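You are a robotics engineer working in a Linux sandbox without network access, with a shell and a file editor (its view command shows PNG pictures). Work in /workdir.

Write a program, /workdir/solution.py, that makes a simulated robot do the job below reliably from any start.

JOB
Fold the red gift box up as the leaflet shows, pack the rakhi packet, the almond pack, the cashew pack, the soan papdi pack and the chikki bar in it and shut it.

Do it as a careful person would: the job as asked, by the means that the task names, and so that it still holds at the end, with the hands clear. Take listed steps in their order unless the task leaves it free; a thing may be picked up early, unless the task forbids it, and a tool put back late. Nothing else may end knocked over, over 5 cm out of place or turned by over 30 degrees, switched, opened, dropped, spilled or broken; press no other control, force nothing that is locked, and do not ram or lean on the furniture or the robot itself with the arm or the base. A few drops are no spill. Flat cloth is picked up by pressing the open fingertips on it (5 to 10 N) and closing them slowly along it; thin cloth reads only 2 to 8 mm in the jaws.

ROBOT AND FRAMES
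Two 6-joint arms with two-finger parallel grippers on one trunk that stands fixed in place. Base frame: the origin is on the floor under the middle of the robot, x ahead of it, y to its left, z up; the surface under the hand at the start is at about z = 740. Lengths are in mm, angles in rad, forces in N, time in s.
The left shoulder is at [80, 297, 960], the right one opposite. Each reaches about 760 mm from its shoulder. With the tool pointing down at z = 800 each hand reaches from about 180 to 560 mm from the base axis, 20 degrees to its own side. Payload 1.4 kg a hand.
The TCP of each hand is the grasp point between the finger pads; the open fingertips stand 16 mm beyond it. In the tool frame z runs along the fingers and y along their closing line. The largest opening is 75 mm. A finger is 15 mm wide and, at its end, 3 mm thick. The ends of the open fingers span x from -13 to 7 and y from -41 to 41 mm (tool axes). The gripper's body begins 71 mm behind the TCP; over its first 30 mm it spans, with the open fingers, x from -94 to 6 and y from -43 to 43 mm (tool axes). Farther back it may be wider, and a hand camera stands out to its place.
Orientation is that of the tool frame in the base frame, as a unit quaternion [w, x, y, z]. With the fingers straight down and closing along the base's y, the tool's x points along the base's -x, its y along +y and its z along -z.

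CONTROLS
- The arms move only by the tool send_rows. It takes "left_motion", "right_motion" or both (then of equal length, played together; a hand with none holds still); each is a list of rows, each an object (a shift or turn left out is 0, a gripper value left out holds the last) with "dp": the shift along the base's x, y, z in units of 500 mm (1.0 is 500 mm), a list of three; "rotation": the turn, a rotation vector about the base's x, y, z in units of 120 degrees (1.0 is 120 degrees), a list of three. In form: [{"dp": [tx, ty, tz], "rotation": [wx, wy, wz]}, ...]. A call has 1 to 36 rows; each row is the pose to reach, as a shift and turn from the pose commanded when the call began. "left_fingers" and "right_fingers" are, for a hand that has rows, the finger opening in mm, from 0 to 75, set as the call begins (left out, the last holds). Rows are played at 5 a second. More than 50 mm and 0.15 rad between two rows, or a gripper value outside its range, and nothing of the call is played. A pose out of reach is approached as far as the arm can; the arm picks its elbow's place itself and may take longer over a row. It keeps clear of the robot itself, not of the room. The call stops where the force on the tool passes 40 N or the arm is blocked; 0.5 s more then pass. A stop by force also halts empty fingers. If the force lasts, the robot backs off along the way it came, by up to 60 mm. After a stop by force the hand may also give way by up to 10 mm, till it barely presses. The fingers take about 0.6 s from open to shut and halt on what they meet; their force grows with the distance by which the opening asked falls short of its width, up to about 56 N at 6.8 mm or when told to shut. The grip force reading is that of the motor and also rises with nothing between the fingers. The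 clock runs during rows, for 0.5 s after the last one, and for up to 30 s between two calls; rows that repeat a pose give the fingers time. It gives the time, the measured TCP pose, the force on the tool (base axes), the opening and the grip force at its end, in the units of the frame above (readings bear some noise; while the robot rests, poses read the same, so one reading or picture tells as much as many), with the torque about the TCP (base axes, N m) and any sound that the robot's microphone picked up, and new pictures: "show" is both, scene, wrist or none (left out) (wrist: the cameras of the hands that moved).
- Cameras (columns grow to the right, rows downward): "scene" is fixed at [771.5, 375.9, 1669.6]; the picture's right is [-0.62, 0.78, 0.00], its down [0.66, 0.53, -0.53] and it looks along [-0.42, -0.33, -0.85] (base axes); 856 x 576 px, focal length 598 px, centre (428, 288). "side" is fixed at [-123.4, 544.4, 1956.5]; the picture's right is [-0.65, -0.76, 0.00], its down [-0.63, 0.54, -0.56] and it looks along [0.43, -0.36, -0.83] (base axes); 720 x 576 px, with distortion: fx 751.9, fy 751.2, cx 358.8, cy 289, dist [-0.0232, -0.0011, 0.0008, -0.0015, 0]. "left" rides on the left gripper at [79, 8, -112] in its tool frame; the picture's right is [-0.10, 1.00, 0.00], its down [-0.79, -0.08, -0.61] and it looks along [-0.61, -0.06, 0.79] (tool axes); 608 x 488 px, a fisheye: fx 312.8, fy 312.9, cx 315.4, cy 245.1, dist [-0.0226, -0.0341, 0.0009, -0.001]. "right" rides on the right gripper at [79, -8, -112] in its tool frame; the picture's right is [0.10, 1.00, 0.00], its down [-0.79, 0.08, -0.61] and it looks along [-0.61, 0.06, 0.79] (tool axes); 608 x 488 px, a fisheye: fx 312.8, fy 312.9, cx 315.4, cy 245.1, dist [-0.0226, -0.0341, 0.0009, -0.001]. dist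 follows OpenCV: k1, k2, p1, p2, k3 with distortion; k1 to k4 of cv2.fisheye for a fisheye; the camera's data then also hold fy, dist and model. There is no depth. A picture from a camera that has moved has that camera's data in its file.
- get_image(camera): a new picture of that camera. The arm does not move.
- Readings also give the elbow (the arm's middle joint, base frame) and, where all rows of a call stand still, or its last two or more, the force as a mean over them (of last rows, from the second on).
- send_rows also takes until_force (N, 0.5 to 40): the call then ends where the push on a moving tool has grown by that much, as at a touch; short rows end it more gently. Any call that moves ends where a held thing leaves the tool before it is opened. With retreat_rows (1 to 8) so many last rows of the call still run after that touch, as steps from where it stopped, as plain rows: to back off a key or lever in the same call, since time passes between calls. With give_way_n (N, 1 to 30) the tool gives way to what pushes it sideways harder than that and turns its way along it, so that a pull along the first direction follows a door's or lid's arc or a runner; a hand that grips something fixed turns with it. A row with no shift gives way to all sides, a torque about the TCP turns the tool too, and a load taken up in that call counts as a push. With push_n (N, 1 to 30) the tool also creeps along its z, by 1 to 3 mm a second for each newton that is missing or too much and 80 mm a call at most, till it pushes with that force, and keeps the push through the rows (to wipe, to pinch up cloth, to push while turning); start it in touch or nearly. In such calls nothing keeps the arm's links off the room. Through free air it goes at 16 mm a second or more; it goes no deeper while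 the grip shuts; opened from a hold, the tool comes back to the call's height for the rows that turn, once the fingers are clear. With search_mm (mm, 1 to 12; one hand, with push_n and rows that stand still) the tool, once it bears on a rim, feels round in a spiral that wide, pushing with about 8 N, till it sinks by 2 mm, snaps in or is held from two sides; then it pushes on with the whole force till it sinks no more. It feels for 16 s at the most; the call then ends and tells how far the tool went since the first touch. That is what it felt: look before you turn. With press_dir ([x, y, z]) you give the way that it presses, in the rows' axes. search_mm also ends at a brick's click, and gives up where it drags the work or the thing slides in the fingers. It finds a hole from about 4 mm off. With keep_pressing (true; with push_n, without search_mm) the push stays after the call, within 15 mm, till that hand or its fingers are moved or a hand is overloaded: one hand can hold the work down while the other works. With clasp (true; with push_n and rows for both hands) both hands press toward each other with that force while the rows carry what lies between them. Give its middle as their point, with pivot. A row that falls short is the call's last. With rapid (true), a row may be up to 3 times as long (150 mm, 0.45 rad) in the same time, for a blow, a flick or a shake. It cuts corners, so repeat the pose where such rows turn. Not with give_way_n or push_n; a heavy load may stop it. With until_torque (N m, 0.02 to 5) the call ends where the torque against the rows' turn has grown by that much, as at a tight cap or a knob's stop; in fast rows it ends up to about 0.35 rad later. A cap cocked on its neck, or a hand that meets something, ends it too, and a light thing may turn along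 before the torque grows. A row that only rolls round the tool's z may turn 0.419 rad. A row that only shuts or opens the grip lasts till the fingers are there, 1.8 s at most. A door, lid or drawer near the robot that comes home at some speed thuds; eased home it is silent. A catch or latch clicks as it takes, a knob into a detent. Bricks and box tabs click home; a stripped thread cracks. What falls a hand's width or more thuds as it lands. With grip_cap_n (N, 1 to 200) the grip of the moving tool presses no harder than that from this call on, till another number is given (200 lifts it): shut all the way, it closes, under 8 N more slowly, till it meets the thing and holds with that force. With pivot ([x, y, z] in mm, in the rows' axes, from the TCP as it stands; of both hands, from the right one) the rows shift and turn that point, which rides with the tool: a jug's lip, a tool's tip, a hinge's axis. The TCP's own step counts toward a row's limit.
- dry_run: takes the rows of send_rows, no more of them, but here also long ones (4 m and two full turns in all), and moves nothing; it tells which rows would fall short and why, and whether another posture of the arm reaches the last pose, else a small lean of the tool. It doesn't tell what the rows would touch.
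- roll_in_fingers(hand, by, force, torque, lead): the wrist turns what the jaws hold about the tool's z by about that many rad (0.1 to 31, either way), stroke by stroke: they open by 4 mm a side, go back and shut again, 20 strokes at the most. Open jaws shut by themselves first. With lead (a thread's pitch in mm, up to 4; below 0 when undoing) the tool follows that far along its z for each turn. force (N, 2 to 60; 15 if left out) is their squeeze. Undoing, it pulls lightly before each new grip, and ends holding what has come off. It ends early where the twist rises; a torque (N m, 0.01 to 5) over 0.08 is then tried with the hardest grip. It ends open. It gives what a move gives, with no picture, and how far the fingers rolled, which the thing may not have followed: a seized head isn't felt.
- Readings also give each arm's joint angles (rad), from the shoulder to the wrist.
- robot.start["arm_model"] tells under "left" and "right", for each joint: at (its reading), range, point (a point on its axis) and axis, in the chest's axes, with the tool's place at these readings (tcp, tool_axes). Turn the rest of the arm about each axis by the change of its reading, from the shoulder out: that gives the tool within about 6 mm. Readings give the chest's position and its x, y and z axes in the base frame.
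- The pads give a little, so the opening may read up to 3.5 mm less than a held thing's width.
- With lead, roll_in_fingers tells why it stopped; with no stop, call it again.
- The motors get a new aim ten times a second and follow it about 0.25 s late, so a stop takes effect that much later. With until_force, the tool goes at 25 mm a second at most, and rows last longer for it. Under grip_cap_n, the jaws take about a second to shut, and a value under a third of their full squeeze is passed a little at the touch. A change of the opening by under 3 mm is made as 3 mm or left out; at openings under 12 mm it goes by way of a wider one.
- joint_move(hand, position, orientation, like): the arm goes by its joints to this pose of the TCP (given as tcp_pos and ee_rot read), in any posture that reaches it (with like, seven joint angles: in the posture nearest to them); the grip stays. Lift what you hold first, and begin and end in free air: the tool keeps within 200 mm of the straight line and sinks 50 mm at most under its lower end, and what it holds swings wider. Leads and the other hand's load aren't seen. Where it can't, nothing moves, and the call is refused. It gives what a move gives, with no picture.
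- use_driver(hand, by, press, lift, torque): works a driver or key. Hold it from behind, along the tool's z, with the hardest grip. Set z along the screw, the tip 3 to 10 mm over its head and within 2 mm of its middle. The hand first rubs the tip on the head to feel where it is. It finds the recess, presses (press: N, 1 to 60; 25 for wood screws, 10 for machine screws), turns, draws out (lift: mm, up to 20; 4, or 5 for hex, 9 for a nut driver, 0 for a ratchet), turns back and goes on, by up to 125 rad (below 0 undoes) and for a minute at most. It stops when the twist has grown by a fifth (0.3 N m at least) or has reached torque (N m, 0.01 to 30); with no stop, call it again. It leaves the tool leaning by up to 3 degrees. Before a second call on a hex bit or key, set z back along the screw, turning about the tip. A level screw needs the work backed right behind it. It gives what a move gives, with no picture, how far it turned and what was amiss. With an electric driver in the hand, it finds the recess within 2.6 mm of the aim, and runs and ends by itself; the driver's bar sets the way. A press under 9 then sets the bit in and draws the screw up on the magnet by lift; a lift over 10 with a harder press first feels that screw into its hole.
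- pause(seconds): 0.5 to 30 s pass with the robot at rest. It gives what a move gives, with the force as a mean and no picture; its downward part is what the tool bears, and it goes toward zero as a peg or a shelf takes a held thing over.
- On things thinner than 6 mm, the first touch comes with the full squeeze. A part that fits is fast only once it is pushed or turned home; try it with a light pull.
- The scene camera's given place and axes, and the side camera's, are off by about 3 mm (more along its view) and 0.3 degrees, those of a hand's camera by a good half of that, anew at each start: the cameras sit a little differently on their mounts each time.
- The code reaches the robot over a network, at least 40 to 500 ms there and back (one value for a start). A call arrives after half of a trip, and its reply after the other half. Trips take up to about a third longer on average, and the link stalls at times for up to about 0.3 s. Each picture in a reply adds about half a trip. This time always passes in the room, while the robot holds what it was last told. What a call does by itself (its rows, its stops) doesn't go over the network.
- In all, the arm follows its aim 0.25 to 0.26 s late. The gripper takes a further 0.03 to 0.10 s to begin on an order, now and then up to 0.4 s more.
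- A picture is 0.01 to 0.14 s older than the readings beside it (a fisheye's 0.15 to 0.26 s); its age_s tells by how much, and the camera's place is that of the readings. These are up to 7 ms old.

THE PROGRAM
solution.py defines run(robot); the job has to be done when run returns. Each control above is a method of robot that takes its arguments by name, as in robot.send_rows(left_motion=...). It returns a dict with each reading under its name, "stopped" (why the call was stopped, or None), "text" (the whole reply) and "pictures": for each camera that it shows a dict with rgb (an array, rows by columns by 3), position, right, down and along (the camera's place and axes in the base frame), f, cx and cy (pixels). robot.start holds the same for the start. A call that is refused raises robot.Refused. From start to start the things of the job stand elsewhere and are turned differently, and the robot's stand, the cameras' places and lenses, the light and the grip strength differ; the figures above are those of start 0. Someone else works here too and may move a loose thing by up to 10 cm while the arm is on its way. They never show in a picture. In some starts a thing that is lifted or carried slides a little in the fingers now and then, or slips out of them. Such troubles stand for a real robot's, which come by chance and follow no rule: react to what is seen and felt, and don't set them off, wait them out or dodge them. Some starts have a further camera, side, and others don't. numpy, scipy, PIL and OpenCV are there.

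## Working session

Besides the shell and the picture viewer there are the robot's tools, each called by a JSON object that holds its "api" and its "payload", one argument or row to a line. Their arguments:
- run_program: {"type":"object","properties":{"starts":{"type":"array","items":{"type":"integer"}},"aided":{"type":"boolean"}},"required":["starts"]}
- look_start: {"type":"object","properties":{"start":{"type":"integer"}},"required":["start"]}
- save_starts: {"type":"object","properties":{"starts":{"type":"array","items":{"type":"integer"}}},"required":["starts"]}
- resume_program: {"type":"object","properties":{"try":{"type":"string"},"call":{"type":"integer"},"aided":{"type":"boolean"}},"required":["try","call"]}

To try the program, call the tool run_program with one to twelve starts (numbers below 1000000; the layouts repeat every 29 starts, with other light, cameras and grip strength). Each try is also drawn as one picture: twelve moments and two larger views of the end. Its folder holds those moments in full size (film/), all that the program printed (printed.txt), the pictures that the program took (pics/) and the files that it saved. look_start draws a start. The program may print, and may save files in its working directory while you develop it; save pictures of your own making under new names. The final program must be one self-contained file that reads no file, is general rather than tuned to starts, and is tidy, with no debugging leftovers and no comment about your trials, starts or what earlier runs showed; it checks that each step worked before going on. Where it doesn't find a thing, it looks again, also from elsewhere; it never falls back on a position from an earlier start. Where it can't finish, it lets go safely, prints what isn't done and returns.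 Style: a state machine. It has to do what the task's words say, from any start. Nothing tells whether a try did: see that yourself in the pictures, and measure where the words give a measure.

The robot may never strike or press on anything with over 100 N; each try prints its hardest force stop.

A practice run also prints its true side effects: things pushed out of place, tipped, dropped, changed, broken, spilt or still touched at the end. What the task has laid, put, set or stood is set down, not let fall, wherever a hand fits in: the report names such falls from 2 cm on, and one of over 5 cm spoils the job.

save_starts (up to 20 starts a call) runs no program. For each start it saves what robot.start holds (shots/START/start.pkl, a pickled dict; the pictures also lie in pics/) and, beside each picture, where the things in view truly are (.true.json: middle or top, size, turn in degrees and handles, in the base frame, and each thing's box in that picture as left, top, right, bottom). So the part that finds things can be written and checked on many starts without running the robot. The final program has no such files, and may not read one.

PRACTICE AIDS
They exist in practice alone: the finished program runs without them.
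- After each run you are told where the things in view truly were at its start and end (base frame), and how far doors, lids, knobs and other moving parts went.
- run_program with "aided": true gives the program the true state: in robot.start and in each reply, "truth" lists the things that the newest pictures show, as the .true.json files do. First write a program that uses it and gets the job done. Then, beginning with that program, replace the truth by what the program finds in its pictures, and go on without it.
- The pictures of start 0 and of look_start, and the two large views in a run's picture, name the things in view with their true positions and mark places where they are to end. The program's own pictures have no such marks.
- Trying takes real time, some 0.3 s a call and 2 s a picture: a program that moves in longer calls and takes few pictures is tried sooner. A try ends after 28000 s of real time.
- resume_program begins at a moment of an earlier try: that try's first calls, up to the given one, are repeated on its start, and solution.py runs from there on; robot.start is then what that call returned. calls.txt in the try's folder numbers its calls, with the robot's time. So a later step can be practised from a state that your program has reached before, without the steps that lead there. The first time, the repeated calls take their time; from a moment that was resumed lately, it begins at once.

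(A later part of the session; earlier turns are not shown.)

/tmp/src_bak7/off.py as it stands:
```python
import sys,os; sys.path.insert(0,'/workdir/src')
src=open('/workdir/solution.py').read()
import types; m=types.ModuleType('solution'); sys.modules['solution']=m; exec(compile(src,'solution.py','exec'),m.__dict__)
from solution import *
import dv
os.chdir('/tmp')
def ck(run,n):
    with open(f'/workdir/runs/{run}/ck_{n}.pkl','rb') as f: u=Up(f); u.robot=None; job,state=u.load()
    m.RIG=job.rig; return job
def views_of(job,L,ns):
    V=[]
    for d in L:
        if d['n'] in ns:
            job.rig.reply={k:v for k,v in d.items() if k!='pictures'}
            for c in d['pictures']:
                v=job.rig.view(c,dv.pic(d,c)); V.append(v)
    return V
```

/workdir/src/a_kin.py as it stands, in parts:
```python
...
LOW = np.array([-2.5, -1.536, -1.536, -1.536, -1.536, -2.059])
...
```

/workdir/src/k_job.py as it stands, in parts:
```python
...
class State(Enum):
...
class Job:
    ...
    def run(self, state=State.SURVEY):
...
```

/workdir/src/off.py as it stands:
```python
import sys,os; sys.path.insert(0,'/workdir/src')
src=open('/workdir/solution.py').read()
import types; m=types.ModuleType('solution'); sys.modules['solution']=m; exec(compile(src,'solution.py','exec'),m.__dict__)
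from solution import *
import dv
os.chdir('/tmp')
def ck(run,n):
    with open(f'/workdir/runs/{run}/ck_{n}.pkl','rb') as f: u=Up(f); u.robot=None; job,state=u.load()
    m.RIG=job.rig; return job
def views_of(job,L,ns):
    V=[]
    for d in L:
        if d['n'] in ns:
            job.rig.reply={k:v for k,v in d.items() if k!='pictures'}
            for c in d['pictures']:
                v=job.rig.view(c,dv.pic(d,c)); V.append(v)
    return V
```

```bash
cd /workdir/src; cat > /tmp/t.py <<'EOF'
from off import *
import resource,time
job=ck('078_start1013',32)
class Stop(BaseException): pass
class Rb:
    def __getattr__(s,n):
        def f(**k): print('call',n); raise Stop
        return f
job.rig.robot=Rb()
t=time.time()
try: job.run(State.CLEAR)
except Stop: pass
print(time.time()-t, resource.getrusage(0).ru_maxrss/1e3)
EOF
rm -f /tmp/out.txt; timeout 200 python3 /tmp/t.py; cat /tmp/out.txt | cut -c1-200; ls -la --time-style=full-iso ../runs/078_start1013 ../runs/078_start1014 ../runs/078_start1012| cut -c24-100 | grep -v "ck_[0-9][0-9][0-9]"; cat /sys/fs/cgroup/memory.events /sys/fs/cgroup/memory.max /sys/fs/cgroup/memory.peak 2>/dev/null
```

```text
ent     4096 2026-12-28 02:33:03.791967993 +0000 .
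ent     4096 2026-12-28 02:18:33.532007076 +0000 ..
ent     9696 1970-01-01 00:00:00.000000000 +0000 calls.txt
ent    60523 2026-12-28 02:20:11.772002664 +0000 ck_23.pkl
ent    59712 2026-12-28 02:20:41.424189424 +0000 ck_32.pkl
ent    59767 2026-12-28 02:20:59.352600408 +0000 ck_41.pkl
ent    60574 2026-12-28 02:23:18.995507346 +0000 ck_53.pkl
ent    60577 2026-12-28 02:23:36.459614101 +0000 ck_66.pkl
ent    59332 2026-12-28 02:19:43.616003928 +0000 ck_8.pkl
ent    60556 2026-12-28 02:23:50.560736166 +0000 ck_80.pkl
ent    59804 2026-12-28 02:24:10.399991947 +0000 ck_93.pkl
ent     4096 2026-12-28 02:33:01.487968097 +0000 film
ent  1346953 1970-01-01 00:00:00.000000000 +0000 film.png
ent 30174660 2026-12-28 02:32:44.059968879 +0000 log.pkl
ent    46080 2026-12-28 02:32:44.063968879 +0000 out.txt
ent    12288 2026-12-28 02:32:34.903969291 +0000 pics
ent       78 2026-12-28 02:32:44.063968879 +0000 printed.txt
ent   130277 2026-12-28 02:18:10.512293130 +0000 solution.py



ent    4096 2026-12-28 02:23:21.239994155 +0000 .
ent    4096 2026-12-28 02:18:33.532007076 +0000 ..
ent     628 1970-01-01 00:00:00.000000000 +0000 calls.txt
ent   60511 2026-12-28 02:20:47.543782920 +0000 ck_23.pkl
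ent   59649 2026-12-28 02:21:14.672326645 +0000 ck_32.pkl
ent   59334 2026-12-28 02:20:24.149305131 +0000 ck_8.pkl
ent    4096 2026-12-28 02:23:21.191994157 +0000 film
ent 1206404 1970-01-01 00:00:00.000000000 +0000 film.png
ent 3400540 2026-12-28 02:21:11.967999961 +0000 log.pkl
ent    2613 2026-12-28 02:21:14.672326645 +0000 out.txt
ent    4096 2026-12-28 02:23:12.683994539 +0000 pics
ent       0 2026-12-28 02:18:32.128007139 +0000 printed.txt
ent  130277 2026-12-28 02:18:31.691824383 +0000 solution.py



ent     4096 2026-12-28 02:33:02.759968040 +0000 .
ent     4096 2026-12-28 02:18:33.532007076 +0000 ..
ent     9541 1970-01-01 00:00:00.000000000 +0000 calls.txt
ent    60522 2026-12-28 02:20:16.112002469 +0000 ck_24.pkl
ent    60724 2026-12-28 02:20:36.082308405 +0000 ck_38.pkl
ent    59855 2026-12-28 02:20:57.011068046 +0000 ck_47.pkl
ent    59909 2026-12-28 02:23:12.703994538 +0000 ck_56.pkl
ent    60782 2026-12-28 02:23:33.253090540 +0000 ck_68.pkl
ent    60830 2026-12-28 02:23:47.815992962 +0000 ck_80.pkl
ent    59290 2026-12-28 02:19:50.972682554 +0000 ck_9.pkl
ent    60910 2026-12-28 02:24:01.796109653 +0000 ck_92.pkl
ent     4096 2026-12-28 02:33:00.835968126 +0000 film
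ent  1324160 1970-01-01 00:00:00.000000000 +0000 film.png
ent 28716356 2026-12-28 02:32:45.795968801 +0000 log.pkl
ent    43858 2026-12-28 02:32:45.799968801 +0000 out.txt
ent    12288 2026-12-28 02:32:37.878208591 +0000 pics
ent       36 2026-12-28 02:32:45.795968801 +0000 printed.txt
ent   130277 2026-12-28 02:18:09.579240567 +0000 solution.pyTraceback (most recent call last):
  File "/tmp/t.py", line 1, in <module>
    from off import *
ModuleNotFoundError: No module named 'off'
cat: /tmp/out.txt: No such file or directory
```

```bash
cd /workdir; awk '/PRY UP THE FLAP/{f=1} /PICK UP/{f=0} f' runs/078_start1021/out.txt | grep -v "^[0-9]* *\(settle\)" | cut -c1-210 | head -50; grep -h "^[0-9]*   \(in\|out\) " runs/07[1-8]*/out.txt runs/06[5-9]*/out.txt | grep "back=" | awk '{print}' | sed 's/w 0.0.*back=/back=/; s/wing.*//' | paste - - | awk '{print $3,$4,$5,$6}' | head -0; for f in runs/06[5-9]*/out.txt runs/07[1-8]*/out.txt; do grep "^[0-9]*   \(ajar\|in\|out\|light\) " $f | grep -v front= | head -4 | sed 's/^[0-9]* *//; s/ aim.*tr [0-9]* [0-9.]*//; s/ wing.*//; s/\[ *[-0-9.]* *[-0-9.]* *\([-0-9.]*\) *\]/\1/; s/back=//; s/ lid=/+/; s/flap=/f/' | tr '\n' '|'; echo " $f" | sed 's/runs.//; s/.out.txt//'; done | grep ajar
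```

```text
278 t=606 PRY UP THE FLAP  right score 1.44 at [ 49. 322.  18.] z [-0.0, 0.05, -1.0] x [-1.0, -0.0, 0.0] 
280 see right 148/160  [-0.4 -3.2] 0.2 top=90/81 inner=90/99
281 see right 126/147  [-0.4 -3.2] 0.3 top=90/81 inner=90/99
282   land [ 52.5 -50.5  -5.8] aim [ 50.9 -50.   -1.4] w 63.8 g 0.1 F [-1. -1. 10.] tr 13 0.01  [388.0, 49.0, 742.0] -179.0 
284   seat [ 47.1 -50.3  -6.1] aim [ 46.8 -50.4  -5.5] w 52.6 g 4.6 F [ 1. -2. 26.] tr 36 0.04  [388.0, 47.0, 742.0] -179.0 
286   nip [ 46.8 -50.5  -6.1] aim [ 47.  -50.3  -6.1] w 52.4 g 14.8 F [ 2.  1. 29.] tr 41 0.08  [388.0, 47.0, 742.0] -179.0 
287   lean 12 [ -5.  -50.4  -3.8] aim [ -4.1 -50.6  -4. ] w 51.8 g 11.9 F [ 2. -1. 28.] tr 38 0.05 flap=12 [388.0, 47.0, 742.0] -179.0 
288   lean 24 [ -5.9 -50.6  -3.7] aim [ -4.1 -50.6  -4.1] w 49.7 g 9.6 F [ 1. -1. 28.] tr 45 0.08 flap=24 [388.0, 47.0, 742.0] -179.0 
289   lean 36 [ -4.6 -51.   -5.2] aim [ -4.1 -50.6  -4.1] w 44.0 g 6.3 F [ 1. -3. 29.] tr 58 0.17 flap=34 [388.0, 48.0, 742.0] -179.0 
291 see right 120/136  [ 1.  -4.3] 0.1 top=90/81 inner=90/98
291 CK FLAPS [389.  44.] -179 front=88 top=90 inner=90 flap=13 side+=88 fore+=90 aft+=87 wing+=94 side-=88 fore-=90 aft-=86 wing-=96
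291 t=640 FOLD THE FLAP  right score 1.97 at [ -0. 323.  22.] z [-0.0, 0.17, -0.98] x [-1.0, -0.0, 0.0] | left score 1.61 at [ 36. -21.  19.] z [-0.16, 0.13, -0.98] x [-0.8, 0.6, 0.2] gap 93
293 see left 83/125 LOW [-0.3 -3.8] 0.2 top=90/81 inner=90/98
294 see scene 75/76  [-0.4 -3.7] 0.3 top=90/81 inner=90/98
295 see side 30/32  [-0.3 -3.6] 0.3 top=90/81 inner=90/98
296   press left 14 [ 2.7 -3.1 14.7]
297 see right 104/117  [-0.3 -3.7] 0.3 top=90/81 inner=90/98
298   hook [39.1 -0.9 -5. ] aim [42.8 -0.  -1.3] w 75.0 g 0.9 F [ 4. -0.  5.] tr 19 0.07 flap=12 [388.0, 48.0, 741.0] -179.0 
299   sweep [20.1  1.6 34.7] aim [11.9 -0.  30.4] w 75.0 g 0.4 F [ 6. -0.  1.] tr 32 0.11 lid=6 flap=30 [386.0, 57.0, 741.0] -178.0 
300   sweep [-30.6   3.   17.5] aim [-24.9  -0.   20.8] w 75.0 g 0.7 F [4. 0. 5.] tr 20 0.07 flap=114 [382.0, 67.0, 741.0] -177.0 
303 see right 83/127 LOW [  4.2 -22.6] -0.8 top=90/81 inner=90/98 flap=83/57
304 see scene 67/80  [ -0.  -13.5] 0.2 top=90/81 inner=90/98 flap=82/57
305 see side 32/48  [  0.  -13.4] 0.2 top=90/81 inner=90/98 flap=82/57
305   scan flap 82 -> flap=75 0.102
305 CK FLAPS [382.  54.] -177 front=88 top=90 inner=90 flap=82 side+=89 fore+=90 aft+=87 wing+=94 side-=89 fore-=90 aft-=86 wing-=95
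305 t=663 FOLD THE BACK WALL UP  right score 0.94 at [ 95. 252.  42.] z [-0.08, 0.39, -0.92] x [0.0, -0.9, -0.4] | left score 0.61 at [-30. -43.  20.] z [-0.06, -0.5, -0.87] x [0.1, 0.9, -0.5] gap 25
307 see right 90/157 LOW [  0.2 -13.4] 0.2 top=90/81 inner=90/98 flap=81/57
308 see scene 95/108  [  0.1 -13.2] 0.2 top=90/81 inner=90/98 flap=81/57
309 see side 49/60  [-0.7 -4.4] 0.3 top=90/81 inner=90/98 flap=81/57
310   press left 14 [-0.5 -1.1 14.4]
311 see right 103/148  [-0.3 -4.4] 0.2 top=90/81 inner=90/98 flap=80/57
314   pinch [165.5 -94.6  20.5] aim [164.2 -95.8  23.7] w 2.7 g 12.5 F [-0.  1.  0.] tr 2 0.01 flap=57 wing+=94 [382.0, 67.0, 741.0] -177.0 
315   lifted [ 35.  -97.5 155.9] aim [ 29.3 -95.8 161.8] w 2.7 g 12.8 F [ 4. -3. -5.] tr 8 0.02 lid=3 flap=57 wing+=94 [381.0, 68.0, 742.0] -178.0 
318 see right 86/138 LOW [ 0.3 -5.1] 0.1 top=90/81 inner=90/98
320 see scene 69/106 LOW [ 0.2 -5.4] 0.2 top=90/81 inner=90/98
321 see side 80/96  [ 0.  -5.3] 0.1 top=90/81 inner=90/98
321   scan back 17 -> back=15 0.021
321 CK BACK [382.  63.] -177 front=87 top=90 inner=90 back=17 flap=75 side+=88 fore+=90 aft+=87 wing+=94 side-=88 fore-=90 aft-=86 wing-=96
ajar 97.4+65 f79|in 77.2+81 f107|out 76.9+81 f93|light 47 50.2 89+93 f87| 065_start54
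ajar 100.5 90+62 f77|in 77.1 86+80 f98|out 77. 86+80 f92|light 52 48.3 88+94 f86| 066_start52
ajar 126.2+90 f102|in 96.3+121 f93|out 96.2+121 f93|light 80 46.4+126 f81| 067_start45
ajar 97.3 90+63 f78|in 74.9 87+81 f100|out 74.8 87+81 f93|light 49 48.8 89+93 f87| 068_start57
ajar 97.6 90+64 f76|in 75.2 87+82 f92|out 75.2 87+82 f93|light 48 49.9 89+94 f86| 068_start58
ajar 98.4 90+63 f80|in 77.7 86+80 f110|out 77.4 87+80 f93|light 48 50.1 89+93 f87| 068_start62
ajar 95.2 90+65 f78|in 74. 87+81 f97|out 73.7 87+81 f93|light 48 47.6 89+94 f86| 068_start63
ajar 96.8 90+64 f77|in 75.2 87+81 f98|out 72.8 87+82 f92|light 48 48.7 89+94 f86| 068_start65
ajar 99.1 90+63 f79|in 75.1 87+81 f99|out 75. 87+81 f93|light 50 48.9 88+94 f86| 068_start67
ajar 96.6 90+63 f78|in 75.5 87+80 f106|out 75.3 87+80 f93|light 48 48.6 89+94 f86| 068_start69
ajar 98.8 90+63 f77|in 77.4 86+80 f105|out 77.3 86+80 f92|light 49 49.6 88+94 f86| 068_start70
ajar 96.1 90+64 f79|in 73.8 87+82 f100|out 73.6 87+82 f93|light 46 49.7 90+93 f87| 068_start78
ajar 98.1 90+63 f79|in 76.8 86+80 f107|out 76.7 86+80 f92|light 50 48.2 88+94 f86| 069_start59
ajar 99.5 90+63 f79|in 77. 86+80 f102|out 76.9 86+80 f92|light 50 49.4 89+93 f87| 069_start60
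ajar 99.9 90+63 f75|in 77.7 86+80 f100|out 77.6 86+80 f92|light 50 49.7 88+94 f86| 069_start61
ajar 97.5 90+64 f78|in 74.8 87+81 f97|out 74.8 87+81 f93|light 49 48.7 89+93 f87| 069_start64
ajar 97.9 90+63 f81|in 74.6 87+81 f102|out 74.5 87+81 f93|light 49 49.4 89+94 f86| 069_start68
ajar 101.3 90+63 f79|in 78.2 86+80 f101|out 78. 86+80 f92|light 52 49.6 89+94 f86| 069_start71
ajar 97.2 90+63 f77|in 73.9 87+81 f98|out 73.9 87+81 f93|light 49 47.9 89+94 f86| 069_start72
ajar 99.2 90+63 f79|in 76.5 86+80 f104|out 76.4 86+80 f93|light 50 49.2 89+94 f86| 069_start73
ajar 95.4 90+64 f77|in 76.1 86+79 f104|out 76. 86+79 f92|light 48 46.9 88+94 f86| 069_start74
ajar 98. 90+63 f77|in 76.7 86+80 f99|out 76.6 86+80 f92|light 50 48.3 88+94 f85| 069_start75
ajar 95.9 90+65 f80|in 77. 86+80 f109|out 76.8 87+80 f93|light 46 49.7 90+93 f87| 069_start83
ajar 97.7 90+64 f75|in 76.4 86+80 f101|out 76.3 86+80 f92|light 49 48.3 88+94 f86| 069_start95
ajar 98.5 90+62 f78|in 76.2 86+80 f97|out 76.1 86+80 f92|light 51 47.7 88+94 f85| 071_start1009
ajar 97.9 90+63 f78|in 75.4 86+80 f99|out 75.3 87+80 f93|light 49 48.4 88+94 f85| 075_start1009
ajar 99.2 90+62 f80|in 76.6 86+80 f104|out 76.5 86+80 f92|light 50 48.7 88+94 f86| 078_start1010
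ajar 99.6 90+62 f79|in 76.4 86+80 f97|out 76.3 86+80 f92|light 51 48.9 88+94 f86| 078_start1011
ajar 99.9 90+61 f76|in 75.2 86+80 f96|out 75.2 86+80 f92|light 53 47.2 88+94 f86| 078_start1012
ajar 98.7 90+63 f76|in 76.4 86+80 f100|out 75.1 87+81 f93|light 49 49.6 88+94 f86| 078_start1014
ajar 98.7 90+64 f76|in 76.6 87+81 f96|out 76.4 87+81 f93|light 50 49.1 89+94 f86| 078_start1015
ajar 99.7 90+62 f76|in 73.5 87+81 f98|out 73.4 87+81 f93|light 51 48.5 89+93 f87| 078_start1016
ajar 99.5 90+61 f77|in 76.3 86+79 f103|out 76.1 86+79 f92|light 51 48.1 88+94 f85| 078_start1017
ajar 97.4 90+64 f82|in 75.8 87+81 f104|out 75.5 87+81 f93|light 48 49.5 89+93 f87| 078_start1018
ajar 97.4 90+64 f79|in 75.9 87+81 f105|out 75.7 87+81 f93|light 47 50.2 89+94 f87| 078_start1019
ajar 105.3 90+60 f78|in 83.1 86+77 f103|out 82.9 86+77 f79|light 46 59.7 89+86 f45| 078_start1020
ajar 97.4 90+64 f57|in 71.8 87+83 f62|out 71.7 87+83 f58|light 39 58.5 90+86 f33| 078_start1021
```

```bash
cd /workdir/src; cat pp; cat > /tmp/t.py <<'EOF'
from off import *
import resource,time,tracemalloc,glob
class Stop(BaseException): pass
class Rb:
    def __getattr__(s,n):
        def f(**k): raise Stop
        return f
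print('base',resource.getrusage(0).ru_maxrss/1e3)
tracemalloc.start()
import sys
for run in sys.argv[1:]:
  for n in sorted(int(f.split('_')[-1][:-4]) for f in glob.glob(f'/workdir/runs/{run}/ck_*')):
    job=ck(run,n); job.rig.robot=Rb(); job.rig.views=[]
    t=time.time(); tracemalloc.reset_peak()
    try: job.run(State.CLEAR)
    except Stop: pass
    print(run,n,job.stage.name,round(time.time()-t,1),round(tracemalloc.get_traced_memory()[1]/1e6), round(resource.getrusage(0).ru_maxrss/1e3))
EOF
rm -f /tmp/out.txt; PYTHONPATH=/workdir/src timeout 500 python3 /tmp/t.py 078_start1013 078_start1019
```

```text
#!/bin/bash
PYTHONPATH=/workdir/src:$PYTHONPATH python3 "$@"Traceback (most recent call last):
  File "/tmp/t.py", line 1, in <module>
    from off import *
  File "/workdir/src/off.py", line 3, in <module>
    import types; m=types.ModuleType('solution'); sys.modules['solution']=m; exec(compile(src,'solution.py','exec'),m.__dict__)
                                                                             ~~~~^^^^^^^^^^^^^^^^^^^^^^^^^^^^^^^^^^^^^^^^^^^^^^
  File "solution.py", line 9, in <module>
ModuleNotFoundError: No module named 'cv2'
```

```bash
cd /workdir/src; timeout 550 ./pp /tmp/t.py 078_start1013 078_start1019
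```

```text
base 87.7
078_start1013 8 SIDES 1.1 7 97
078_start1013 23 SIDES 3.8 585 672
078_start1013 32 SIDES 4.1 709 794
078_start1019 8 SIDES 0.9 8 794
078_start1019 23 SIDES 1.7 208 794
078_start1019 32 SIDES 2.8 558 794
078_start1019 41 SIDES 0.2 2 794
078_start1019 53 SIDES 0.2 3 794
078_start1019 65 SIDES 0.3 2 794
078_start1019 77 SIDES 2.7 148 794
078_start1019 90 SIDES 0.3 2 794
078_start1019 103 SIDES 0.2 3 794
078_start1019 116 SIDES 0.2 3 794
078_start1019 129 SIDES 1.4 198 794
078_start1019 145 EARS 1.5 357 794
078_start1019 157 EARS 1.2 150 794
078_start1019 169 EARS 1.3 305 794
078_start1019 181 EARS 1.4 163 794
078_start1019 193 EARS 0.6 4 794
078_start1019 198 EARS 0.2 3 794
078_start1019 204 FRONT 0.9 136 794
078_start1019 216 FRONT 0.9 228 794
078_start1019 238 FLAPS 0.3 3 794
078_start1019 249 FLAPS 0.8 23 794
078_start1019 262 FLAPS 0.6 22 794
078_start1019 277 FLAPS 0.2 3 794
078_start1019 290 FLAPS 0.5 27 794
078_start1019 303 FLAPS 0.3 3 794
078_start1019 316 FLAPS 1.3 202 794
078_start1019 328 BACK 0.6 139 794
078_start1019 341 PACK 5.4 133 794
078_start1019 351 PACK 6.6 63 794
078_start1019 358 PACK 0.4 3 794
078_start1019 371 PACK 0.4 3 794
078_start1019 386 PACK 0.6 3 794
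078_start1019 398 PACK 0.4 3 794
078_start1019 412 PACK 7.0 98 794
078_start1019 420 PACK 0.2 3 794
078_start1019 431 SHUT 1.3 133 794
078_start1019 454 WITHDRAW 0.0 1 794
```

```bash
cd /workdir; for f in runs/069*/out.txt runs/07[1-8]*/out.txt; do awk '/FOLD THE FLAP/{f=1} /CK /{f=0} f' $f | grep "  \(hook\|sweep\) " | head -3 | sed 's/^[0-9]* *//; s/ aim.* F / F/; s/ tr [0-9]* [0-9.]*//; s/\[[0-9.]*, \([0-9]*\).0, [0-9.]*\] .*/y\1/; s/  */ /g' | tr '\n' '|'; echo " $f" | sed 's/runs.//; s/.out.txt//'; done | grep hook; cd src; grep -n "def fold(" -A34 h_fold.py; grep -n "def fold_step" -A32 g_steps.py
```

```text
hook [38. -2.4 -4.4] F[5. 2. 2.] flap=13 y53|sweep [19. -1.9 33.6] F[5. 1. 0.] lid=3 flap=53 y53|sweep [-36.5 -2.6 13. ] F[3. 2. 1.] flap=154 y53| 069_start59
hook [39.7 -1.8 -3.4] F[ 4. -1. 5.] flap=13 y49|sweep [21.5 -0.5 34.6] F[ 6. -0. -1.] lid=4 flap=48 y50|sweep [-35.8 -1.3 13.4] F[ 3. -2. 4.] flap=155 y50| 069_start60
hook [40.3 -1.6 -4.5] F[5. 2. 3.] flap=12 y45|sweep [22. 1.8 34.6] F[ 7. 1. -1.] lid=5 flap=35 y53|sweep [-38.5 0.3 15.7] F[ 2. -1. 3.] flap=148 y53| 069_start61
hook [37.4 -1.6 -5.5] F[ 5. -2. 2.] flap=13 y46|sweep [18.7 0.4 35.7] F[ 6. 1. -1.] lid=5 flap=42 y51|sweep [-39.7 -0.8 13.1] F[ 2. -1. 4.] flap=152 y51| 069_start64
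hook [37.8 -3.3 -4.3] F[6. 1. 2.] flap=12 y44|sweep [18. -2. 35.2] F[5. 0. 0.] lid=3 flap=54 y44|sweep [-37.8 -2.2 13.3] F[2. 1. 3.] flap=155 y44| 069_start68
hook [37.9 -1.3 -4.1] F[4. 2. 3.] flap=13 y48|sweep [17.1 -0.5 32.7] F[ 6. -1. 1.] lid=3 flap=56 y49|sweep [-35.2 -1. 12.5] F[ 3. -1. 3.] flap=154 y49| 069_start71
hook [38.6 -0.4 -6.5] F[5. 1. 4.] flap=13 y48|sweep [19. -0.7 34.1] F[ 5. -1. -0.] lid=4 flap=53 y48|sweep [-35. -0.7 13.7] F[ 3. -1. 3.] flap=150 y48| 069_start72
hook [38.1 -3.1 -5. ] F[ 4. -2. 4.] flap=13 y44|sweep [18.8 -1.8 33.5] F[6. 1. 0.] lid=3 flap=54 y44|sweep [-34.3 -2.8 13.7] F[ 2. -0. 4.] flap=152 y44| 069_start73
hook [37.1 -4.6 -5.7] F[ 4. -2. 3.] flap=13 y46|sweep [17.9 -3.5 34.2] F[ 6. -2. 1.] lid=4 flap=53 y47|sweep [-35. -4.3 13.6] F[ 3. -1. 4.] flap=149 y47| 069_start74
hook [39.2 -3. -4.9] F[ 4. -2. 5.] flap=13 y51|sweep [19.8 -0.4 35. ] F[7. 0. 1.] lid=5 flap=43 y55|sweep [-36.2 -0.9 15.1] F[ 2. -0. 4.] flap=148 y55| 069_start75
hook [39.2 -0.9 -3.9] F[ 3. -2. 5.] flap=13 y49|sweep [18.3 -0.5 33. ] F[ 5. 0. -1.] lid=3 flap=54 y49|sweep [-35. -0.9 12.9] F[ 3. -0. 4.] flap=154 y49| 069_start83
hook [38.5 -2.5 -4.7] F[4. 1. 3.] flap=13 y46|sweep [20.4 0.1 34.1] F[ 6. 0. -0.] lid=5 flap=42 y50|sweep [-36. -1. 15.7] F[2. 1. 3.] flap=147 y50| 069_start95
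hook [36.6 -0.8 -4.1] F[4. 1. 3.] flap=13 y49|sweep [17.7 -0.5 33.7] F[5. 1. 0.] lid=3 flap=53 y49|sweep [-36.2 -0.8 12.7] F[2. 0. 3.] flap=154 y49| 071_start1009
hook [37.2 -2.2 -4.9] F[5. 0. 2.] flap=12 y45|sweep [21.9 -0.8 34.7] F[ 7. -0. 0.] lid=5 flap=44 y46|sweep [-38.7 -1.4 14.4] F[ 4. -0. 2.] flap=153 y46| 078_start1010
hook [42.5 -2.9 -4.8] F[ 5. -0. 4.] flap=13 y47|sweep [18.1 -2.6 33.1] F[ 5. 0. -0.] lid=4 flap=52 y47|sweep [-35.9 -3.1 13.3] F[ 4. -1. 3.] flap=152 y47| 078_start1011
hook [37.3 -2.1 -6. ] F[5. 1. 2.] flap=12 y48|sweep [20.1 -0.9 33.1] F[ 7. -2. 1.] lid=4 flap=46 y49|sweep [-37.8 -1.5 13.7] F[ 2. -1. 4.] flap=149 y49| 078_start1012
hook [37.2 -1.7 -3.8] F[6. 2. 1.] flap=12 y45|sweep [20.1 2.8 34.6] F[ 6. -1. -0.] lid=5 flap=38 y50|sweep [-39. 1.6 15.5] F[2. 1. 4.] flap=150 y51| 078_start1014
hook [38.2 -2.1 -5.2] F[4. 2. 3.] flap=12 y49|sweep [19.8 0.8 35.9] F[ 7. -3. 1.] lid=6 flap=37 y55|sweep [-38.9 0. 15.6] F[3. 0. 3.] flap=147 y55| 078_start1015
hook [36.5 -3.6 -5.1] F[4. 2. 1.] flap=11 y50|sweep [19.4 -2.4 35.6] F[ 6. 0. -1.] lid=5 flap=47 y51|sweep [-36.8 -3.1 16.4] F[3. 2. 3.] flap=148 y51| 078_start1016
hook [37.8 -2.9 -5.1] F[ 5. -2. 1.] flap=12 y48|sweep [21.5 -1.1 34.1] F[ 6. 1. -0.] lid=5 flap=44 y49|sweep [-36.1 -2. 13.9] F[ 4. -0. 3.] flap=150 y49| 078_start1017
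hook [38.1 -2. -3.4] F[ 5. -0. 3.] flap=12 y48|sweep [17.8 -1.5 33.1] F[ 5. -1. -1.] lid=2 flap=56 y48|sweep [-36.4 -2. 13.2] F[ 3. -1. 2.] flap=155 y48| 078_start1018
hook [37.5 -1.4 -3.5] F[5. 4. 3.] flap=13 y46|sweep [18.1 -1.2 35. ] F[ 5. -3. -0.] lid=4 flap=53 y46|sweep [-36.3 -1.7 12.4] F[ 2. -2. 3.] flap=156 y46| 078_start1019
hook [39.9 -1.5 -4.9] F[5. 2. 4.] flap=12 y47|sweep [18.9 -1. 36.2] F[ 6. 2. -0.] lid=4 flap=53 y47|sweep [-35.3 -2.1 12.9] F[ 3. -0. 2.] flap=153 y47| 078_start1020
hook [39.1 -0.9 -5. ] F[ 4. -0. 5.] flap=12 y48|sweep [20.1 1.6 34.7] F[ 6. -0. 1.] lid=6 flap=30 y57|sweep [-30.6 3. 17.5] F[4. 0. 5.] flap=114 y67| 078_start1021
93:    def fold(self, name, hinge, last):
94-        """Hooks a fingerpad under a lifted edge and carries it round, while the other hand holds the carton."""
95-        plan, holder = self.take_up(fold_step(name, hinge, self.edge(name, hinge), self.tracker.angles, last))
96-        arm = plan.arm
97-
98-        def poses(points):
99-            return plan.at(frame(points + Y * plan.along, plan.R, plan.tip))
100-
101-        arm.approach(plan.at(shifted(plan.poses[1], Z * 14)), plan.tip)
102-        points, forces = sweep(self.edge(name, hinge), hinge, self.tracker.angles[hinge], last, plan.lean)
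103-        forces = forces @ self.rig.origin(hinge)[:3, :3].T
104-        landing = -Z * 2.5 * (points[0, 2] < 2)
105-        hooking = points[0] + [(9, 0, 4), (5, 0, 0), (0, 0, 0)]
106-        arm.glide(poses(hooking), [NO_FORCE, landing, forces[0] + landing], plan.tip, step=6, rest=0)
107-        note("hook", hinge, arm, plan.tip)  #DEV
108-        for part in legs(points, 2):
109-            arm.glide(poses(points[part]), forces[part], plan.tip, rest=0)
110-            note("sweep", hinge, arm, plan.tip)  #DEV
111-        if last > rad(150):
112-            arm.glide(poses(points[-1] - Z * 3), forces[-1] - Z * (0 if "side" in name else 5), plan.tip, rest=0)
113-            note("more", hinge, arm, plan.tip)  #DEV
114-        rest = max(rest_angle(last) + rad(5), self.tracker.angles[hinge])
115-        turned = np.unwrap(np.arctan2(points[:, 2], points[:, 0]))
116-        back = np.flatnonzero(turned > turned[-1] - (last - rest) - rad(14))[::-2]
117-        away = points[back[-1]] * 1.1 + X * 5
118-        easing = np.minimum(np.linspace(0.8, 0, len(back)), 4 / norm(forces[back]))[:, None] * forces[back]
119-        retreat = np.vstack([points[back], away, away + Z * 35])
120-        arm.glide(poses(retreat), [*easing, NO_FORCE, NO_FORCE], plan.tip, rest=0)
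121-        self.tracker.loosen(1)
122-        self.tracker.assume_fold(hinge, rest, rad(6))
123-        if "side" in name:
124-            for ear in family(name)[1:]:
125-                self.tracker.assume_fold(ear, -rad(33), rad(10))
126-        self.let_go(holder)
127-        arm.rise(20, look=True)
70:def fold_step(name, hinge, edge, angles, last):
71-    ways, leans = [], rad([10, 6, 1])
72-    for lean in leans:
73-        points = sweep(edge, hinge, angles[hinge], last, lean)[0]
74-        points = np.vstack([points[0] + (8, 0, 50), points[0] + X * 12, some(points, 6)])
75-        for side, tilt, along in product((1, -1), rad([-30, -15, 0, 15, 30]), ALONG[name.rstrip("+-")]):
76-            R = stance(lean, side, tilt)
77-            tip = lowest_corner(R, -side * 37.5)
78-            cost = abs(along) / 200 + abs(tilt) / 2 + 6 * (leans[0] - lean)
79-            ways.append(Way(frame(points + Y * along, R, tip), tip, cost, R=R, along=along, lean=lean))
80-    states = fold_states(angles, hinge, last)
81-    holder = holding(hinge, [box for frames in states for box in panel_boxes(frames, family(hinge))])
82-    into_crease = np.linalg.inv(states[0][PANELS[hinge].parent] @ PANELS[hinge].crease)
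83-    ears = [(into_crease @ T, half) for frames in states[4:] for T, half in panel_boxes(frames, family(hinge)[1:])]
84-    return Step("fold the " + hinge, hinge, ways, 75, family(hinge), holder, swept=ears)
85-
86-
87-def ear_sweep(name, angle, headings, lean, tilt):
88-    """The tool's poses, its working point and its push round an ear's crease, in the box's frame."""
89-    s, e = np.sign(PANELS[name].crease[:2, 3])
90-    a = np.linspace(angle - rad(17), rad(160), int((rad(177) - angle) / rad(10)) + 2)
91-    turns = np.linspace(*headings, len(a))
92-    points = 44 * np.c_[-np.sin(a), np.cos(a), 0 * a]
93-    face = np.array([np.cos(turns[0]), np.sin(turns[0]), 0])
94-    points[0] += face * max(60 * np.sin(turns[0] - angle) + 13 - points[0] @ face, 0)  # the whole finger clears the ear
95-    points = (points + (103, 83.3, 11)) * (s, e, 1)
96-    turns = (s < 0) * np.pi + s * e * turns
97-    tip = np.array([6, -s * e * 37.5, 16])
98-    pushes = np.c_[-s * np.cos(a), -e * np.sin(a), 0 * a] * np.clip(0.3 + (a - angle) / 2.5, 0, 1.4)[:, None]
99-    return frame(points, about(Z, turns) @ stance(lean, s * e, tilt), tip), tip, pushes
100-
101-
102-def ear_step(name, angle):
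```

```bash
cd /workdir/src; sed -n 1,69p g_steps.py; sed -n 172,210p g_steps.py; sed -n 1,30p h_fold.py
```

```text
from f_plan import *  #DEV
# ---------------------------------------------------------------- ways to work the card
# A crease's frame has x toward the panel's free edge as it lies flat, y along the crease and z up.

ALONG = {"side": (-58, 0, 58), "wing": (-22, 22), "flap": (-50, 0, 50), "inner": (-18, 18)}
TILTS = rad([-24, -12, 0, 12, 24])
LID, LID_RAISED, LID_AJAR = family("back"), rad(75), rad(156)


def stance(lean, side, tilt=0.0):
    """Tool axes that close across a crease, leaning out over it and tilted along it."""
    z = np.array([-np.sin(lean), 0, -np.cos(lean)])
    y = side * np.array([-np.cos(lean), 0, np.sin(lean)])
    return np.c_[np.cross(y, z), y, z] @ about(Y, tilt)


def radial(a):
    return np.stack([np.cos(a), 0 * a, np.sin(a)], -1)


def some(rows, count):
    return rows[np.linspace(0, len(rows) - 1, count).round().astype(int)]


def holding(hinge, swept):
    """The other hand's step while that crease is bent."""
    if hinge == "front":
        return hold_step([(x, y, 0) for x in (-35, 0, 35) for y in (25, 50)], 20, swept)
    if hinge == "flap":
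        return hold_step([(x, y, 0) for x in (-35, 0, 35) for y in (-20, 30, 60)], 14, swept)
    s = np.sign(PANELS[hinge].crease[0, 3])
    rows, force = ((-62, 0, 62), 24) if "side" in hinge else ((175, 215, 250, 280), 18)
    return hold_step([(-s * x, y, abs(x - 20) / 100) for x in (-25, 5, 35) for y in rows], force, swept)


def pry_step(name):
    length = PANELS[name].length
    level = np.arcsin(CARD / (length + 10))
    keys = [((6, 0, 45), level), ((6, 0, 0), level), ((-18, 0, 42), -0.7)]
    ways = []
    for side, tilt, along in product((1, -1), TILTS, ALONG[name.rstrip("+-")]):
        outer = lowest_corner(stance(0, side, tilt), -side * (length + 19) / 2)
        edge = np.array([length, along, -CARD / 2])
        poses = [frame(edge + by, stance(lean, side, tilt), outer) for by, lean in keys]
        ways.append(Way(poses, outer, abs(along) / 300 + 4 * abs(tilt), side=side, tilt=tilt, level=level))
    return Step("pry up the " + name, name, ways, length + 19, family(name), force=20, support=-length - 6)


def sweep(edge, hinge, rest, last, lean):
    """The fingertip's way and push that carry an edge round a crease, from where it rests up to the angle last."""
    first, radius = np.arctan2(edge[2], edge[0]), norm(edge)
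    a = np.linspace(first, first + last - rest, int((last - rest) * radius / (5 if radius < 80 else 10)) + 2)
    depth = np.minimum(max(edge[2] + CARD / 2, 4) + 8 * (a - first), 16 if radius > 80 or "wing" in hinge else 12.5)
    points = radius * radial(a) - depth[:, None] * radial(np.maximum(a, np.pi / 2 - lean))
    turning = crease_moment(hinge, a - first + rest, rest) / (radius - np.minimum(depth, 12.5))
    grip = np.clip(2 - (a + lean - rad(10)) / rad(35), 0, 1) * (4 if radius < 80 else 2.5)
    return points, turning[:, None] * radial(a + np.pi / 2) - grip[:, None] * radial(a)


def fold_states(angles, hinge, last):
    """The carton's frames as a crease is bent up to that angle; a side that is folded far over splays its ears."""
    states = []
    for angle in np.r_[np.linspace(rad(40), min(last, rad(135)), 4), rad([147, 154, 158] if last > rad(150) else [])]:
        splay = -rad(np.interp(deg(angle), [136, 147, 154, 158], [0, 28, 50, 66]))
        ears = dict.fromkeys(family(hinge)[1:], splay) if "side" in hinge else {}
        states.append(panel_frames(np.eye(4), {**angles, hinge: angle, **ears}))
    return states


    """Pressing on the top of the front wall with the shut fingers."""
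    ways = []
    for side, tilt, along in product((1, -1), TILTS, (-25, 0, 25)):
        R = stance(0, side, tilt)
        tip = lowest_corner(R)
        poses = frame([(-4, along, WALL + 14), (-4, along, WALL + 2)], R, tip)
        ways.append(Way(poses, tip, abs(tilt) + abs(along) / 100))
    return Step("click the tabs home", "front", ways, 0, family("front") + ["fore+", "fore-"], force=27)


def lid_states(angles, totals):
    """The carton's frames as the lid is pushed up through those angles to the table; the back wall goes first."""
    states, now = [], angles["back"] + angles["lid"]
    for total in totals:
        back = min(angles["back"] + 0.88 * (total - now), rad(89))
        states.append(panel_frames(np.eye(4), {**angles, "back": back, "lid": total - back}))
    return states


def hold_under_lid(states):
    swept = [box for frames in states for box in panel_boxes(frames, LID)]
    return hold_step([(x, y, 0) for x in (-30, 0, 30) for y in (-15, -40)], 14, swept)


def lift_step(angles):
    """Raising the lid by one of its standing wings, which pivots a little between the fingers."""
    totals = np.linspace(angles["back"] + angles["lid"], LID_RAISED, 9)
    states, ways = lid_states(angles, totals), []
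    for name, s in (("wing+", 1), ("wing-", -1)):
        creases = np.array([frames["lid"] @ PANELS[name].crease for frames in states])
        for way in pinch_step(name, angles[name], (s * 15,), 22).ways:
            poses = creases @ way.poses[1]
            slip = about(Y, -0.5 * (totals - totals[0]) * np.sign(poses[0, 0, 1]))
            poses = frame(place(poses, way.tip), poses[:, :3, :3] @ slip, way.tip)
            if poses[0, 1, 0] > 0:  # the fingers' broad side faces away from the flap
                ways.append(Way([creases[0] @ way.poses[0], *poses], way.tip, abs(poses[0, 1, 2] + 0.2)))
    return Step("fold the back wall up", "box", ways, 40, ["lid", "wing+", "wing-"], hold_under_lid(states))


from g_steps import *  #DEV
# ---------------------------------------------------------------- working the card

SLIDE_SHARE = 0.68  # of the way that the fingertips go, the blank under them follows about this much


def legs(path, count):
    """The indices of a path in so many parts; between two, the trailing arm catches up."""
    return np.array_split(np.arange(len(path)), count)


class Folder(Planner):
    """The steps that move and bend the carton."""

    def edge(self, name, hinge):
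        """The lower corner of a panel's free edge, in the frame of the crease that is to bend."""
        panel = PANELS[name]
        point = place(self.tracker.frames()[name] @ panel.crease, (panel.length, 0, -CARD / 2))
        return local(self.rig.origin(hinge), point) * (1, 0, 1)

    def slide(self, target):
        """Presses both hands on the blank and slides it to a pose."""
        move = blend(np.eye(4), np.linalg.inv(self.tracker.box) @ target, np.array([0.9 / SLIDE_SHARE]), np.zeros(3))[0]
        plans = self.take_up(slide_step(move))
        self.press(plans[0])
        count = int(norm(move[:3, 3]) / 12 + abs(heading_of(move)) / 0.06) + 3
        path, paths = self.tracker.box @ blend(np.eye(4), move, np.linspace(0, 1, count), np.zeros(3)), {}
        for plan in plans:
            poses = path @ plan.poses[1]
            pushes = (0.45 * unit(np.gradient(place(poses, plan.tip), axis=0)) - Z) * plan.step.force
```

```bash
cd /workdir; cat > /tmp/t2.py <<'EOF'
import glob,re,numpy as np
rows=[]
for f in sorted(glob.glob('runs/069*/out.txt')+glob.glob('runs/07[1-8]*/out.txt')):
    sees=[];step=''
    for l in open(f):
        m=re.match(r'(\d+) see (\w+) (\d+)/(\d+) (LOW)? ?(\[.*?\])? ?(\S+)? ?(.*)',l)
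        if m: sees.append(m)
        m=re.match(r'\d+ t=\d+ ([A-Z+\- ]+?)  ',l)
        if m: step=m[1]; sees=[]
        if ' CK ' in l and len(sees)>=2 and sees[-1][2] in('scene','side') and not step.startswith(('SET','DRAW')):
            v=sees[-3:] if sees[-1][2]=='side' else sees[-2:]
            a=(sum(int(m[3]) for m in v)+4)/(sum(int(m[4]) for m in v)+4)
            rows.append((round(a,2),f[5:-8],l.split()[0],step,v[-1][6],v[-1][8][:60]))
rows.sort()
print(len(rows),np.percentile([r[0] for r in rows],[1,5,10,25,50]))
for r in rows[:26]: print(*r)
EOF
python3 /tmp/t2.py
```

```text
471 [0.314 0.835 0.87  0.92  0.94 ]
0.14 078_start1021 530 SHUT THE LID [   0.  -126.6] top=88/83 inner=90/96 lid=90/45 flap=90/56
0.25 078_start1020 496 SHUT THE LID [15. -1.] top=88/83 inner=90/96 flap=10/55
0.26 078_start1020 470 SHUT THE LID [  -4.2 -112.8] top=88/83 inner=90/96 lid=90/51 flap=90/57
0.26 078_start1021 448 SHUT THE LID [  -0.1 -130. ] top=89/83 inner=90/96 lid=90/46 flap=90/57
0.3 078_start1020 482 SHUT THE LID [  -4.2 -112.8] top=88/83 inner=90/96 flap=10/55
0.32 078_start1020 522 SHUT THE LID [  0.3 -81.8] top=88/83 inner=90/96 flap=-1/55 wing+=98/87
0.36 078_start1021 568 SHUT THE LID [   5.9 -115.2] top=88/83 inner=90/96 lid=14/45 flap=33/56 wing+=76/90 wing-
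0.38 078_start1021 460 SHUT THE LID [   0.9 -130.8] top=89/83 inner=90/96 flap=90/56
0.41 078_start1021 556 SHUT THE LID [   7.4 -111.6] top=88/83 inner=90/96 lid=13/45 flap=32/56 fore+=84/90 wing+
0.55 078_start1021 542 SHUT THE LID [  6.1 -98.9] top=88/83 inner=90/96 lid=14/45 flap=30/56
0.56 078_start1020 508 SHUT THE LID [ -2.2 -70.9] top=88/83 inner=90/96 lid=39/43 flap=1/55 wing+=97/87
0.59 078_start1021 463 SLIDE THE CARTON [-1.3 -6.1] top=88/83 inner=90/96 back=49/34 lid=33/43
0.69 078_start1012 288 FOLD THE WING- [ 0.9 -3.8] top=89/81 inner=90/98 wing-=12/90
0.69 078_start1021 321 FOLD THE BACK WALL UP [ 0.  -5.3] top=90/81 inner=90/98
0.72 078_start1021 305 FOLD THE FLAP [  0.  -13.4] top=90/81 inner=90/98 flap=82/57
0.75 078_start1021 119 PRY UP THE SIDE- [ 2.1 -4.3] side-=11/8
0.79 069_start95 458 SHUT THE LID None None top=89/81 inner=90/98 flap=90/86 wing-=90/95
0.79 078_start1016 317 FOLD THE WING- [-6.6 -5.4] wing+=117/92
0.81 078_start1021 499 SLIDE THE CARTON [ 3.1 -6.4] top=88/83 inner=90/96 fore+=85/90
0.82 069_start59 288 FOLD THE WING+ [-0.2 -5.2] wing+=97/22
0.82 078_start1016 368 FOLD THE BACK WALL UP [-6.  -9.1] top=90/81 inner=90/98 wing+=117/92
0.82 078_start1021 488 SLIDE THE CARTON [ 2.  -5.1] top=89/83 inner=90/96 fore+=85/90
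0.83 078_start1015 343 FOLD THE FLAP [ 0.2 -5.2] top=89/80 inner=90/99 flap=81/76
0.83 078_start1019 341 FOLD THE BACK WALL UP [-1.6 -4.7] top=90/81 inner=90/98 flap=118/79
0.84 069_start64 118 PRY UP THE SIDE- [-1.2  1.8] 
0.84 078_start1017 158 PRY UP THE SIDE- [-0.7 -3.1] 
```

```bash
cd /workdir/src; sed -n 1,186p d_track.py | grep -v "#DEV"
```

```text
# ---------------------------------------------------------------- tracking

POSE, ANGLES = slice(0, 3), slice(3, 17)
CAMERA = {"left": slice(17, 41), "right": slice(41, 65), "scene": slice(65, 71), "side": slice(71, 77)}
# A hand's errors: joint zeros, shift and tilt of its shoulder, its camera's mount, and what holds only nearby.
HAND_DOUBT = [0.02, 0.02, 0.02, 0.04, 0.04, 0.05] + [9] * 3 + [0.015] * 3 + [1.5] * 3 + [0.003] * 3
NEARBY_DOUBT = np.array([1.0] * 3 + [0.0035] * 3)
FIXED_DOUBT = [4] * 3 + [0.005] * 3


def error_basis(hand, q):
    """How the hand's first twelve errors shift and turn the tool; and the tool's pose as read."""
    T, points, axes = chain(hand, q)
    arms = T[..., None, :3, 3] - points
    joints = flip(np.concatenate([np.cross(axes, arms), axes], -1))
    mount = np.zeros_like(joints) + np.eye(6)
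    mount[..., :3, 3:] = -skew(arms[..., 0, :])
    return np.concatenate([joints, mount], -1), T


def nudged(T, twist):
    return frame(T[..., :3, 3] + twist[..., :3], spin(twist[..., 3:]) @ T[..., :3, :3])


def find_red_edges(view, pixels, normals, reach):
    """Along each normal, how far off (px) red card ends, and whether it does so clearly."""
    steps = np.arange(-reach.max() - 4, reach.max() + 4.01, 0.5)
    lines = pixels[:, None] + normals[:, None] * steps[:, None]
    across = normals[:, None, ::-1] * (1, -1)
    colour = sum(view.sample(lines + k * across) for k in (-2.5, 0, 2.5)) / 3
    excess = colour[..., 0] - colour[..., 1]
    red = np.clip(redness(colour) / 0.2 - 1, 0, 1)
    red[~view.shows(lines, 1)] = np.nan
    i = np.arange(8, len(steps) - 8)
    score = np.mean([red[:, i - k] for k in range(2, 8)], 0) - np.min([red[:, i + k] for k in range(1, 6)], 0)
    score += 0.1 * (excess[:, i - 2] - excess[:, i + 2]) / (abs(excess[:, i - 4]) + 10)
    score -= 0.2 * abs(steps[i]) / reach[:, None] + 9 * (abs(steps[i]) > reach[:, None])
    score = np.nan_to_num(score, nan=-1)
    j = i[score.argmax(1)]
    profile = np.take_along_axis(excess, j[:, None] + np.arange(-7, 8), 1)
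    inside = profile[:, :3].mean(1, keepdims=True)
    profile[:, 7:] = np.minimum.accumulate(profile[:, 7:], 1)
    share = np.clip((profile - profile[:, -1:]) / np.maximum(inside - profile[:, -1:], 1), 0, 1)
    return steps[j] + (share.sum(1) - 7.5) / 2, score.max(1) > 0.45


class Tracker:
    """A Kalman filter over the carton's pose and folds and the errors of hands and cameras, fed by card edges."""

    def __init__(self):
        doubt = [1, 1, 1] + [0.01] * 14 + (HAND_DOUBT + list(NEARBY_DOUBT)) * 2 + FIXED_DOUBT * 2
        self.x, self.cov = np.zeros(len(doubt)), np.diag(np.square(doubt))
        self.seen_at = {hand: np.zeros(6) for hand in HANDS}

    @property
    def box(self):
        return frame([*self.x[:2], TABLE], about(Z, self.x[2]))

    @property
    def angles(self):
        return dict(zip(FOLDS, self.x[ANGLES]))

    def frames(self, **angles):
        return panel_frames(self.box, {**self.angles, **angles})

    def snapshot(self):
        return self.x.copy(), self.cov.copy(), dict(self.seen_at)

    def restore(self, snapshot):
        self.x, self.cov, self.seen_at = (part.copy() for part in snapshot)

    def assume(self, index, value, doubt):
        self.x[index], self.cov[index, :], self.cov[:, index] = value, 0, 0
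        self.cov[index, index] = np.square(doubt)

    def assume_fold(self, name, angle, doubt):
        self.assume(3 + FOLDS.index(name), angle, doubt)

    def loosen(self, shift, folds=rad(0.5)):
        """The carton may have moved by about that many mm."""
        self.cov[range(17), range(17)] += np.square([shift, shift, shift / 150] + [folds] * 14)

    def nearness(self, hand, q):
        return np.exp(-((q - self.seen_at[hand]) ** 2).sum(-1) / 0.5)

    def hand_error(self, hand, q):
        basis, T = error_basis(hand, q)
        errors = self.x[CAMERA[hand]]
        return basis @ errors[:12] + self.nearness(hand, q)[..., None] * errors[18:], T

    def true_pose(self, hand, q):
        twist, T = self.hand_error(hand, q)
        return nudged(T, twist)

    def joints(self, hand, T):
        """The joint readings at which the tool truly stands at T, and their margin."""
        q, margin = solve_joints(hand, T)
        for _ in range(2):
            q, margin = solve_joints(hand, nudged(T, -self.hand_error(hand, q)[0]))
        return q, margin

    def aim(self, view):
        """Corrects the view's pose; returns how its shift and turn depend on its camera's errors."""
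        errors = self.x[CAMERA[view.name]]
        if view.name not in HANDS:
            view.pose = nudged(view.told, errors)
            return np.eye(6)
        basis, T = error_basis(view.name, view.q)
        mount, lever = np.kron(np.eye(2), T[:3, :3]), np.eye(6)
        lever[:3, 3:] = -skew(view.told[:3, 3] - T[:3, 3])
        view.tool = self.true_pose(view.name, view.q)
        view.pose = view.tool @ np.linalg.inv(T) @ nudged(view.told, mount @ errors[12:18])
        return np.hstack([lever @ basis, mount, lever])

    def edges(self, view, hidden):
        """The red faces' borders that the view should show: panel, point, pixel, normal, pixels a mm."""
        frames = self.frames()
        T = np.array(list(frames.values()))[EDGE_PANEL]
        sight = local(T, view.eye) - EDGE_POINT
        own = EDGE_POINT + np.sign(sight[:, 2:]) * Z * CARD / 2
        points = place(T, own)
        pixels = view.project(points)
        slope = np.stack([view.project(points + axis) - pixels for axis in (X, Y, Z)], -1)
        normals = unit(apply(slope @ T[:, :3, :3], np.cross(EDGE_NORMAL, Z))[:, ::-1] * (1, -1))
        outward = (apply(slope @ T[:, :3, :3], EDGE_NORMAL) * normals).sum(1)
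        normals *= np.sign(outward)[:, None]
        slope = apply(flip(slope), normals)
        cut_width = -(slope * T[:, :3, 2]).sum(1) * np.sign(sight[:, 2]) * CARD
        good = view.shows(pixels) & (abs(outward) > 0.14) & ~hidden(view, points)
        good &= card_depth(frames, view.eye, unit(points - view.eye)) > norm(sight) - 4
        clear = np.all([np.isinf(card_depth(frames, view.eye, view.rays(pixels + k * normals))) for k in (2, 4)], 0)
        good &= clear | (cut_width > 2.5)
        return EDGE_PANEL[good], own[good], pixels[good], normals[good], slope[good]

    def sensitivity(self, view, panel, own, slope):
        """The edge points in the room, and how their pixels move with the state."""
        frames = self.frames()
        points = place(np.array(list(frames.values()))[panel], own)
        J = np.zeros((len(points), len(self.x)))
        J[:, :2], J[:, 2] = slope[:, :2], np.cross(points - self.box[:3, 3], slope)[:, 2]
        creases = np.array([frames[name] @ PANELS[name].crease for name in FOLDS])
        levers = np.cross(points[:, None] - creases[:, :3, 3], slope[:, None])
        J[:, ANGLES] = -(levers * creases[:, :3, 1]).sum(-1) * MOVES_WITH[panel]
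        camera = self.aim(view)
        J[:, CAMERA[view.name]] = -np.hstack([slope, np.cross(points - view.eye, slope)]) @ camera
        return points, J

    def move_on(self, hand, q):
        """Errors that held only near the last picture's posture fade."""
        keep, i = self.nearness(hand, q), np.arange(CAMERA[hand].stop - 6, CAMERA[hand].stop)
        self.x[i] *= keep
        self.cov[i] *= keep
        self.cov[:, i] *= keep
        self.cov[i, i] += (1.05 - keep**2) * NEARBY_DOUBT**2
        self.seen_at[hand] = q

    def see(self, view, hidden):
        """Fits the state to a picture; returns how many edge points were found and how many were expected."""
        if view.name in HANDS:
            self.move_on(view.name, view.q)
        prior, information = self.x.copy(), np.linalg.inv(self.cov)
        for limit in (45, 24, 12, 6, 3, 3):
            self.aim(view)
            panel, own, pixels, normals, slope = self.edges(view, hidden)
            if len(panel) < 10:
                return 0, 0
            J = self.sensitivity(view, panel, own, slope)[1]
            reach = np.clip(2 + 2.5 * np.sqrt(((J @ self.cov) * J).sum(1)), 3, limit)
            if reach.max() < limit / 2:
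                continue
            offsets, found = find_red_edges(view, pixels, normals, reach)
            target = (pixels * normals).sum(1) + offsets
            noise = np.maximum(0.7, reach / 4)
            for _ in range(3):
                points, J = self.sensitivity(view, panel, own, slope)
                miss = target - (view.project(points) * normals).sum(1)
                weight = found / (noise**2 + miss**2) / 4
                cov = np.linalg.inv(information + (J.T * weight) @ J)
                self.x += cov @ (J.T @ (weight * miss) - information @ (self.x - prior))
        self.cov = (cov + cov.T) / 2
        self.aim(view)
        return np.sum(found & (abs(miss) < 1.5)), len(found)
```

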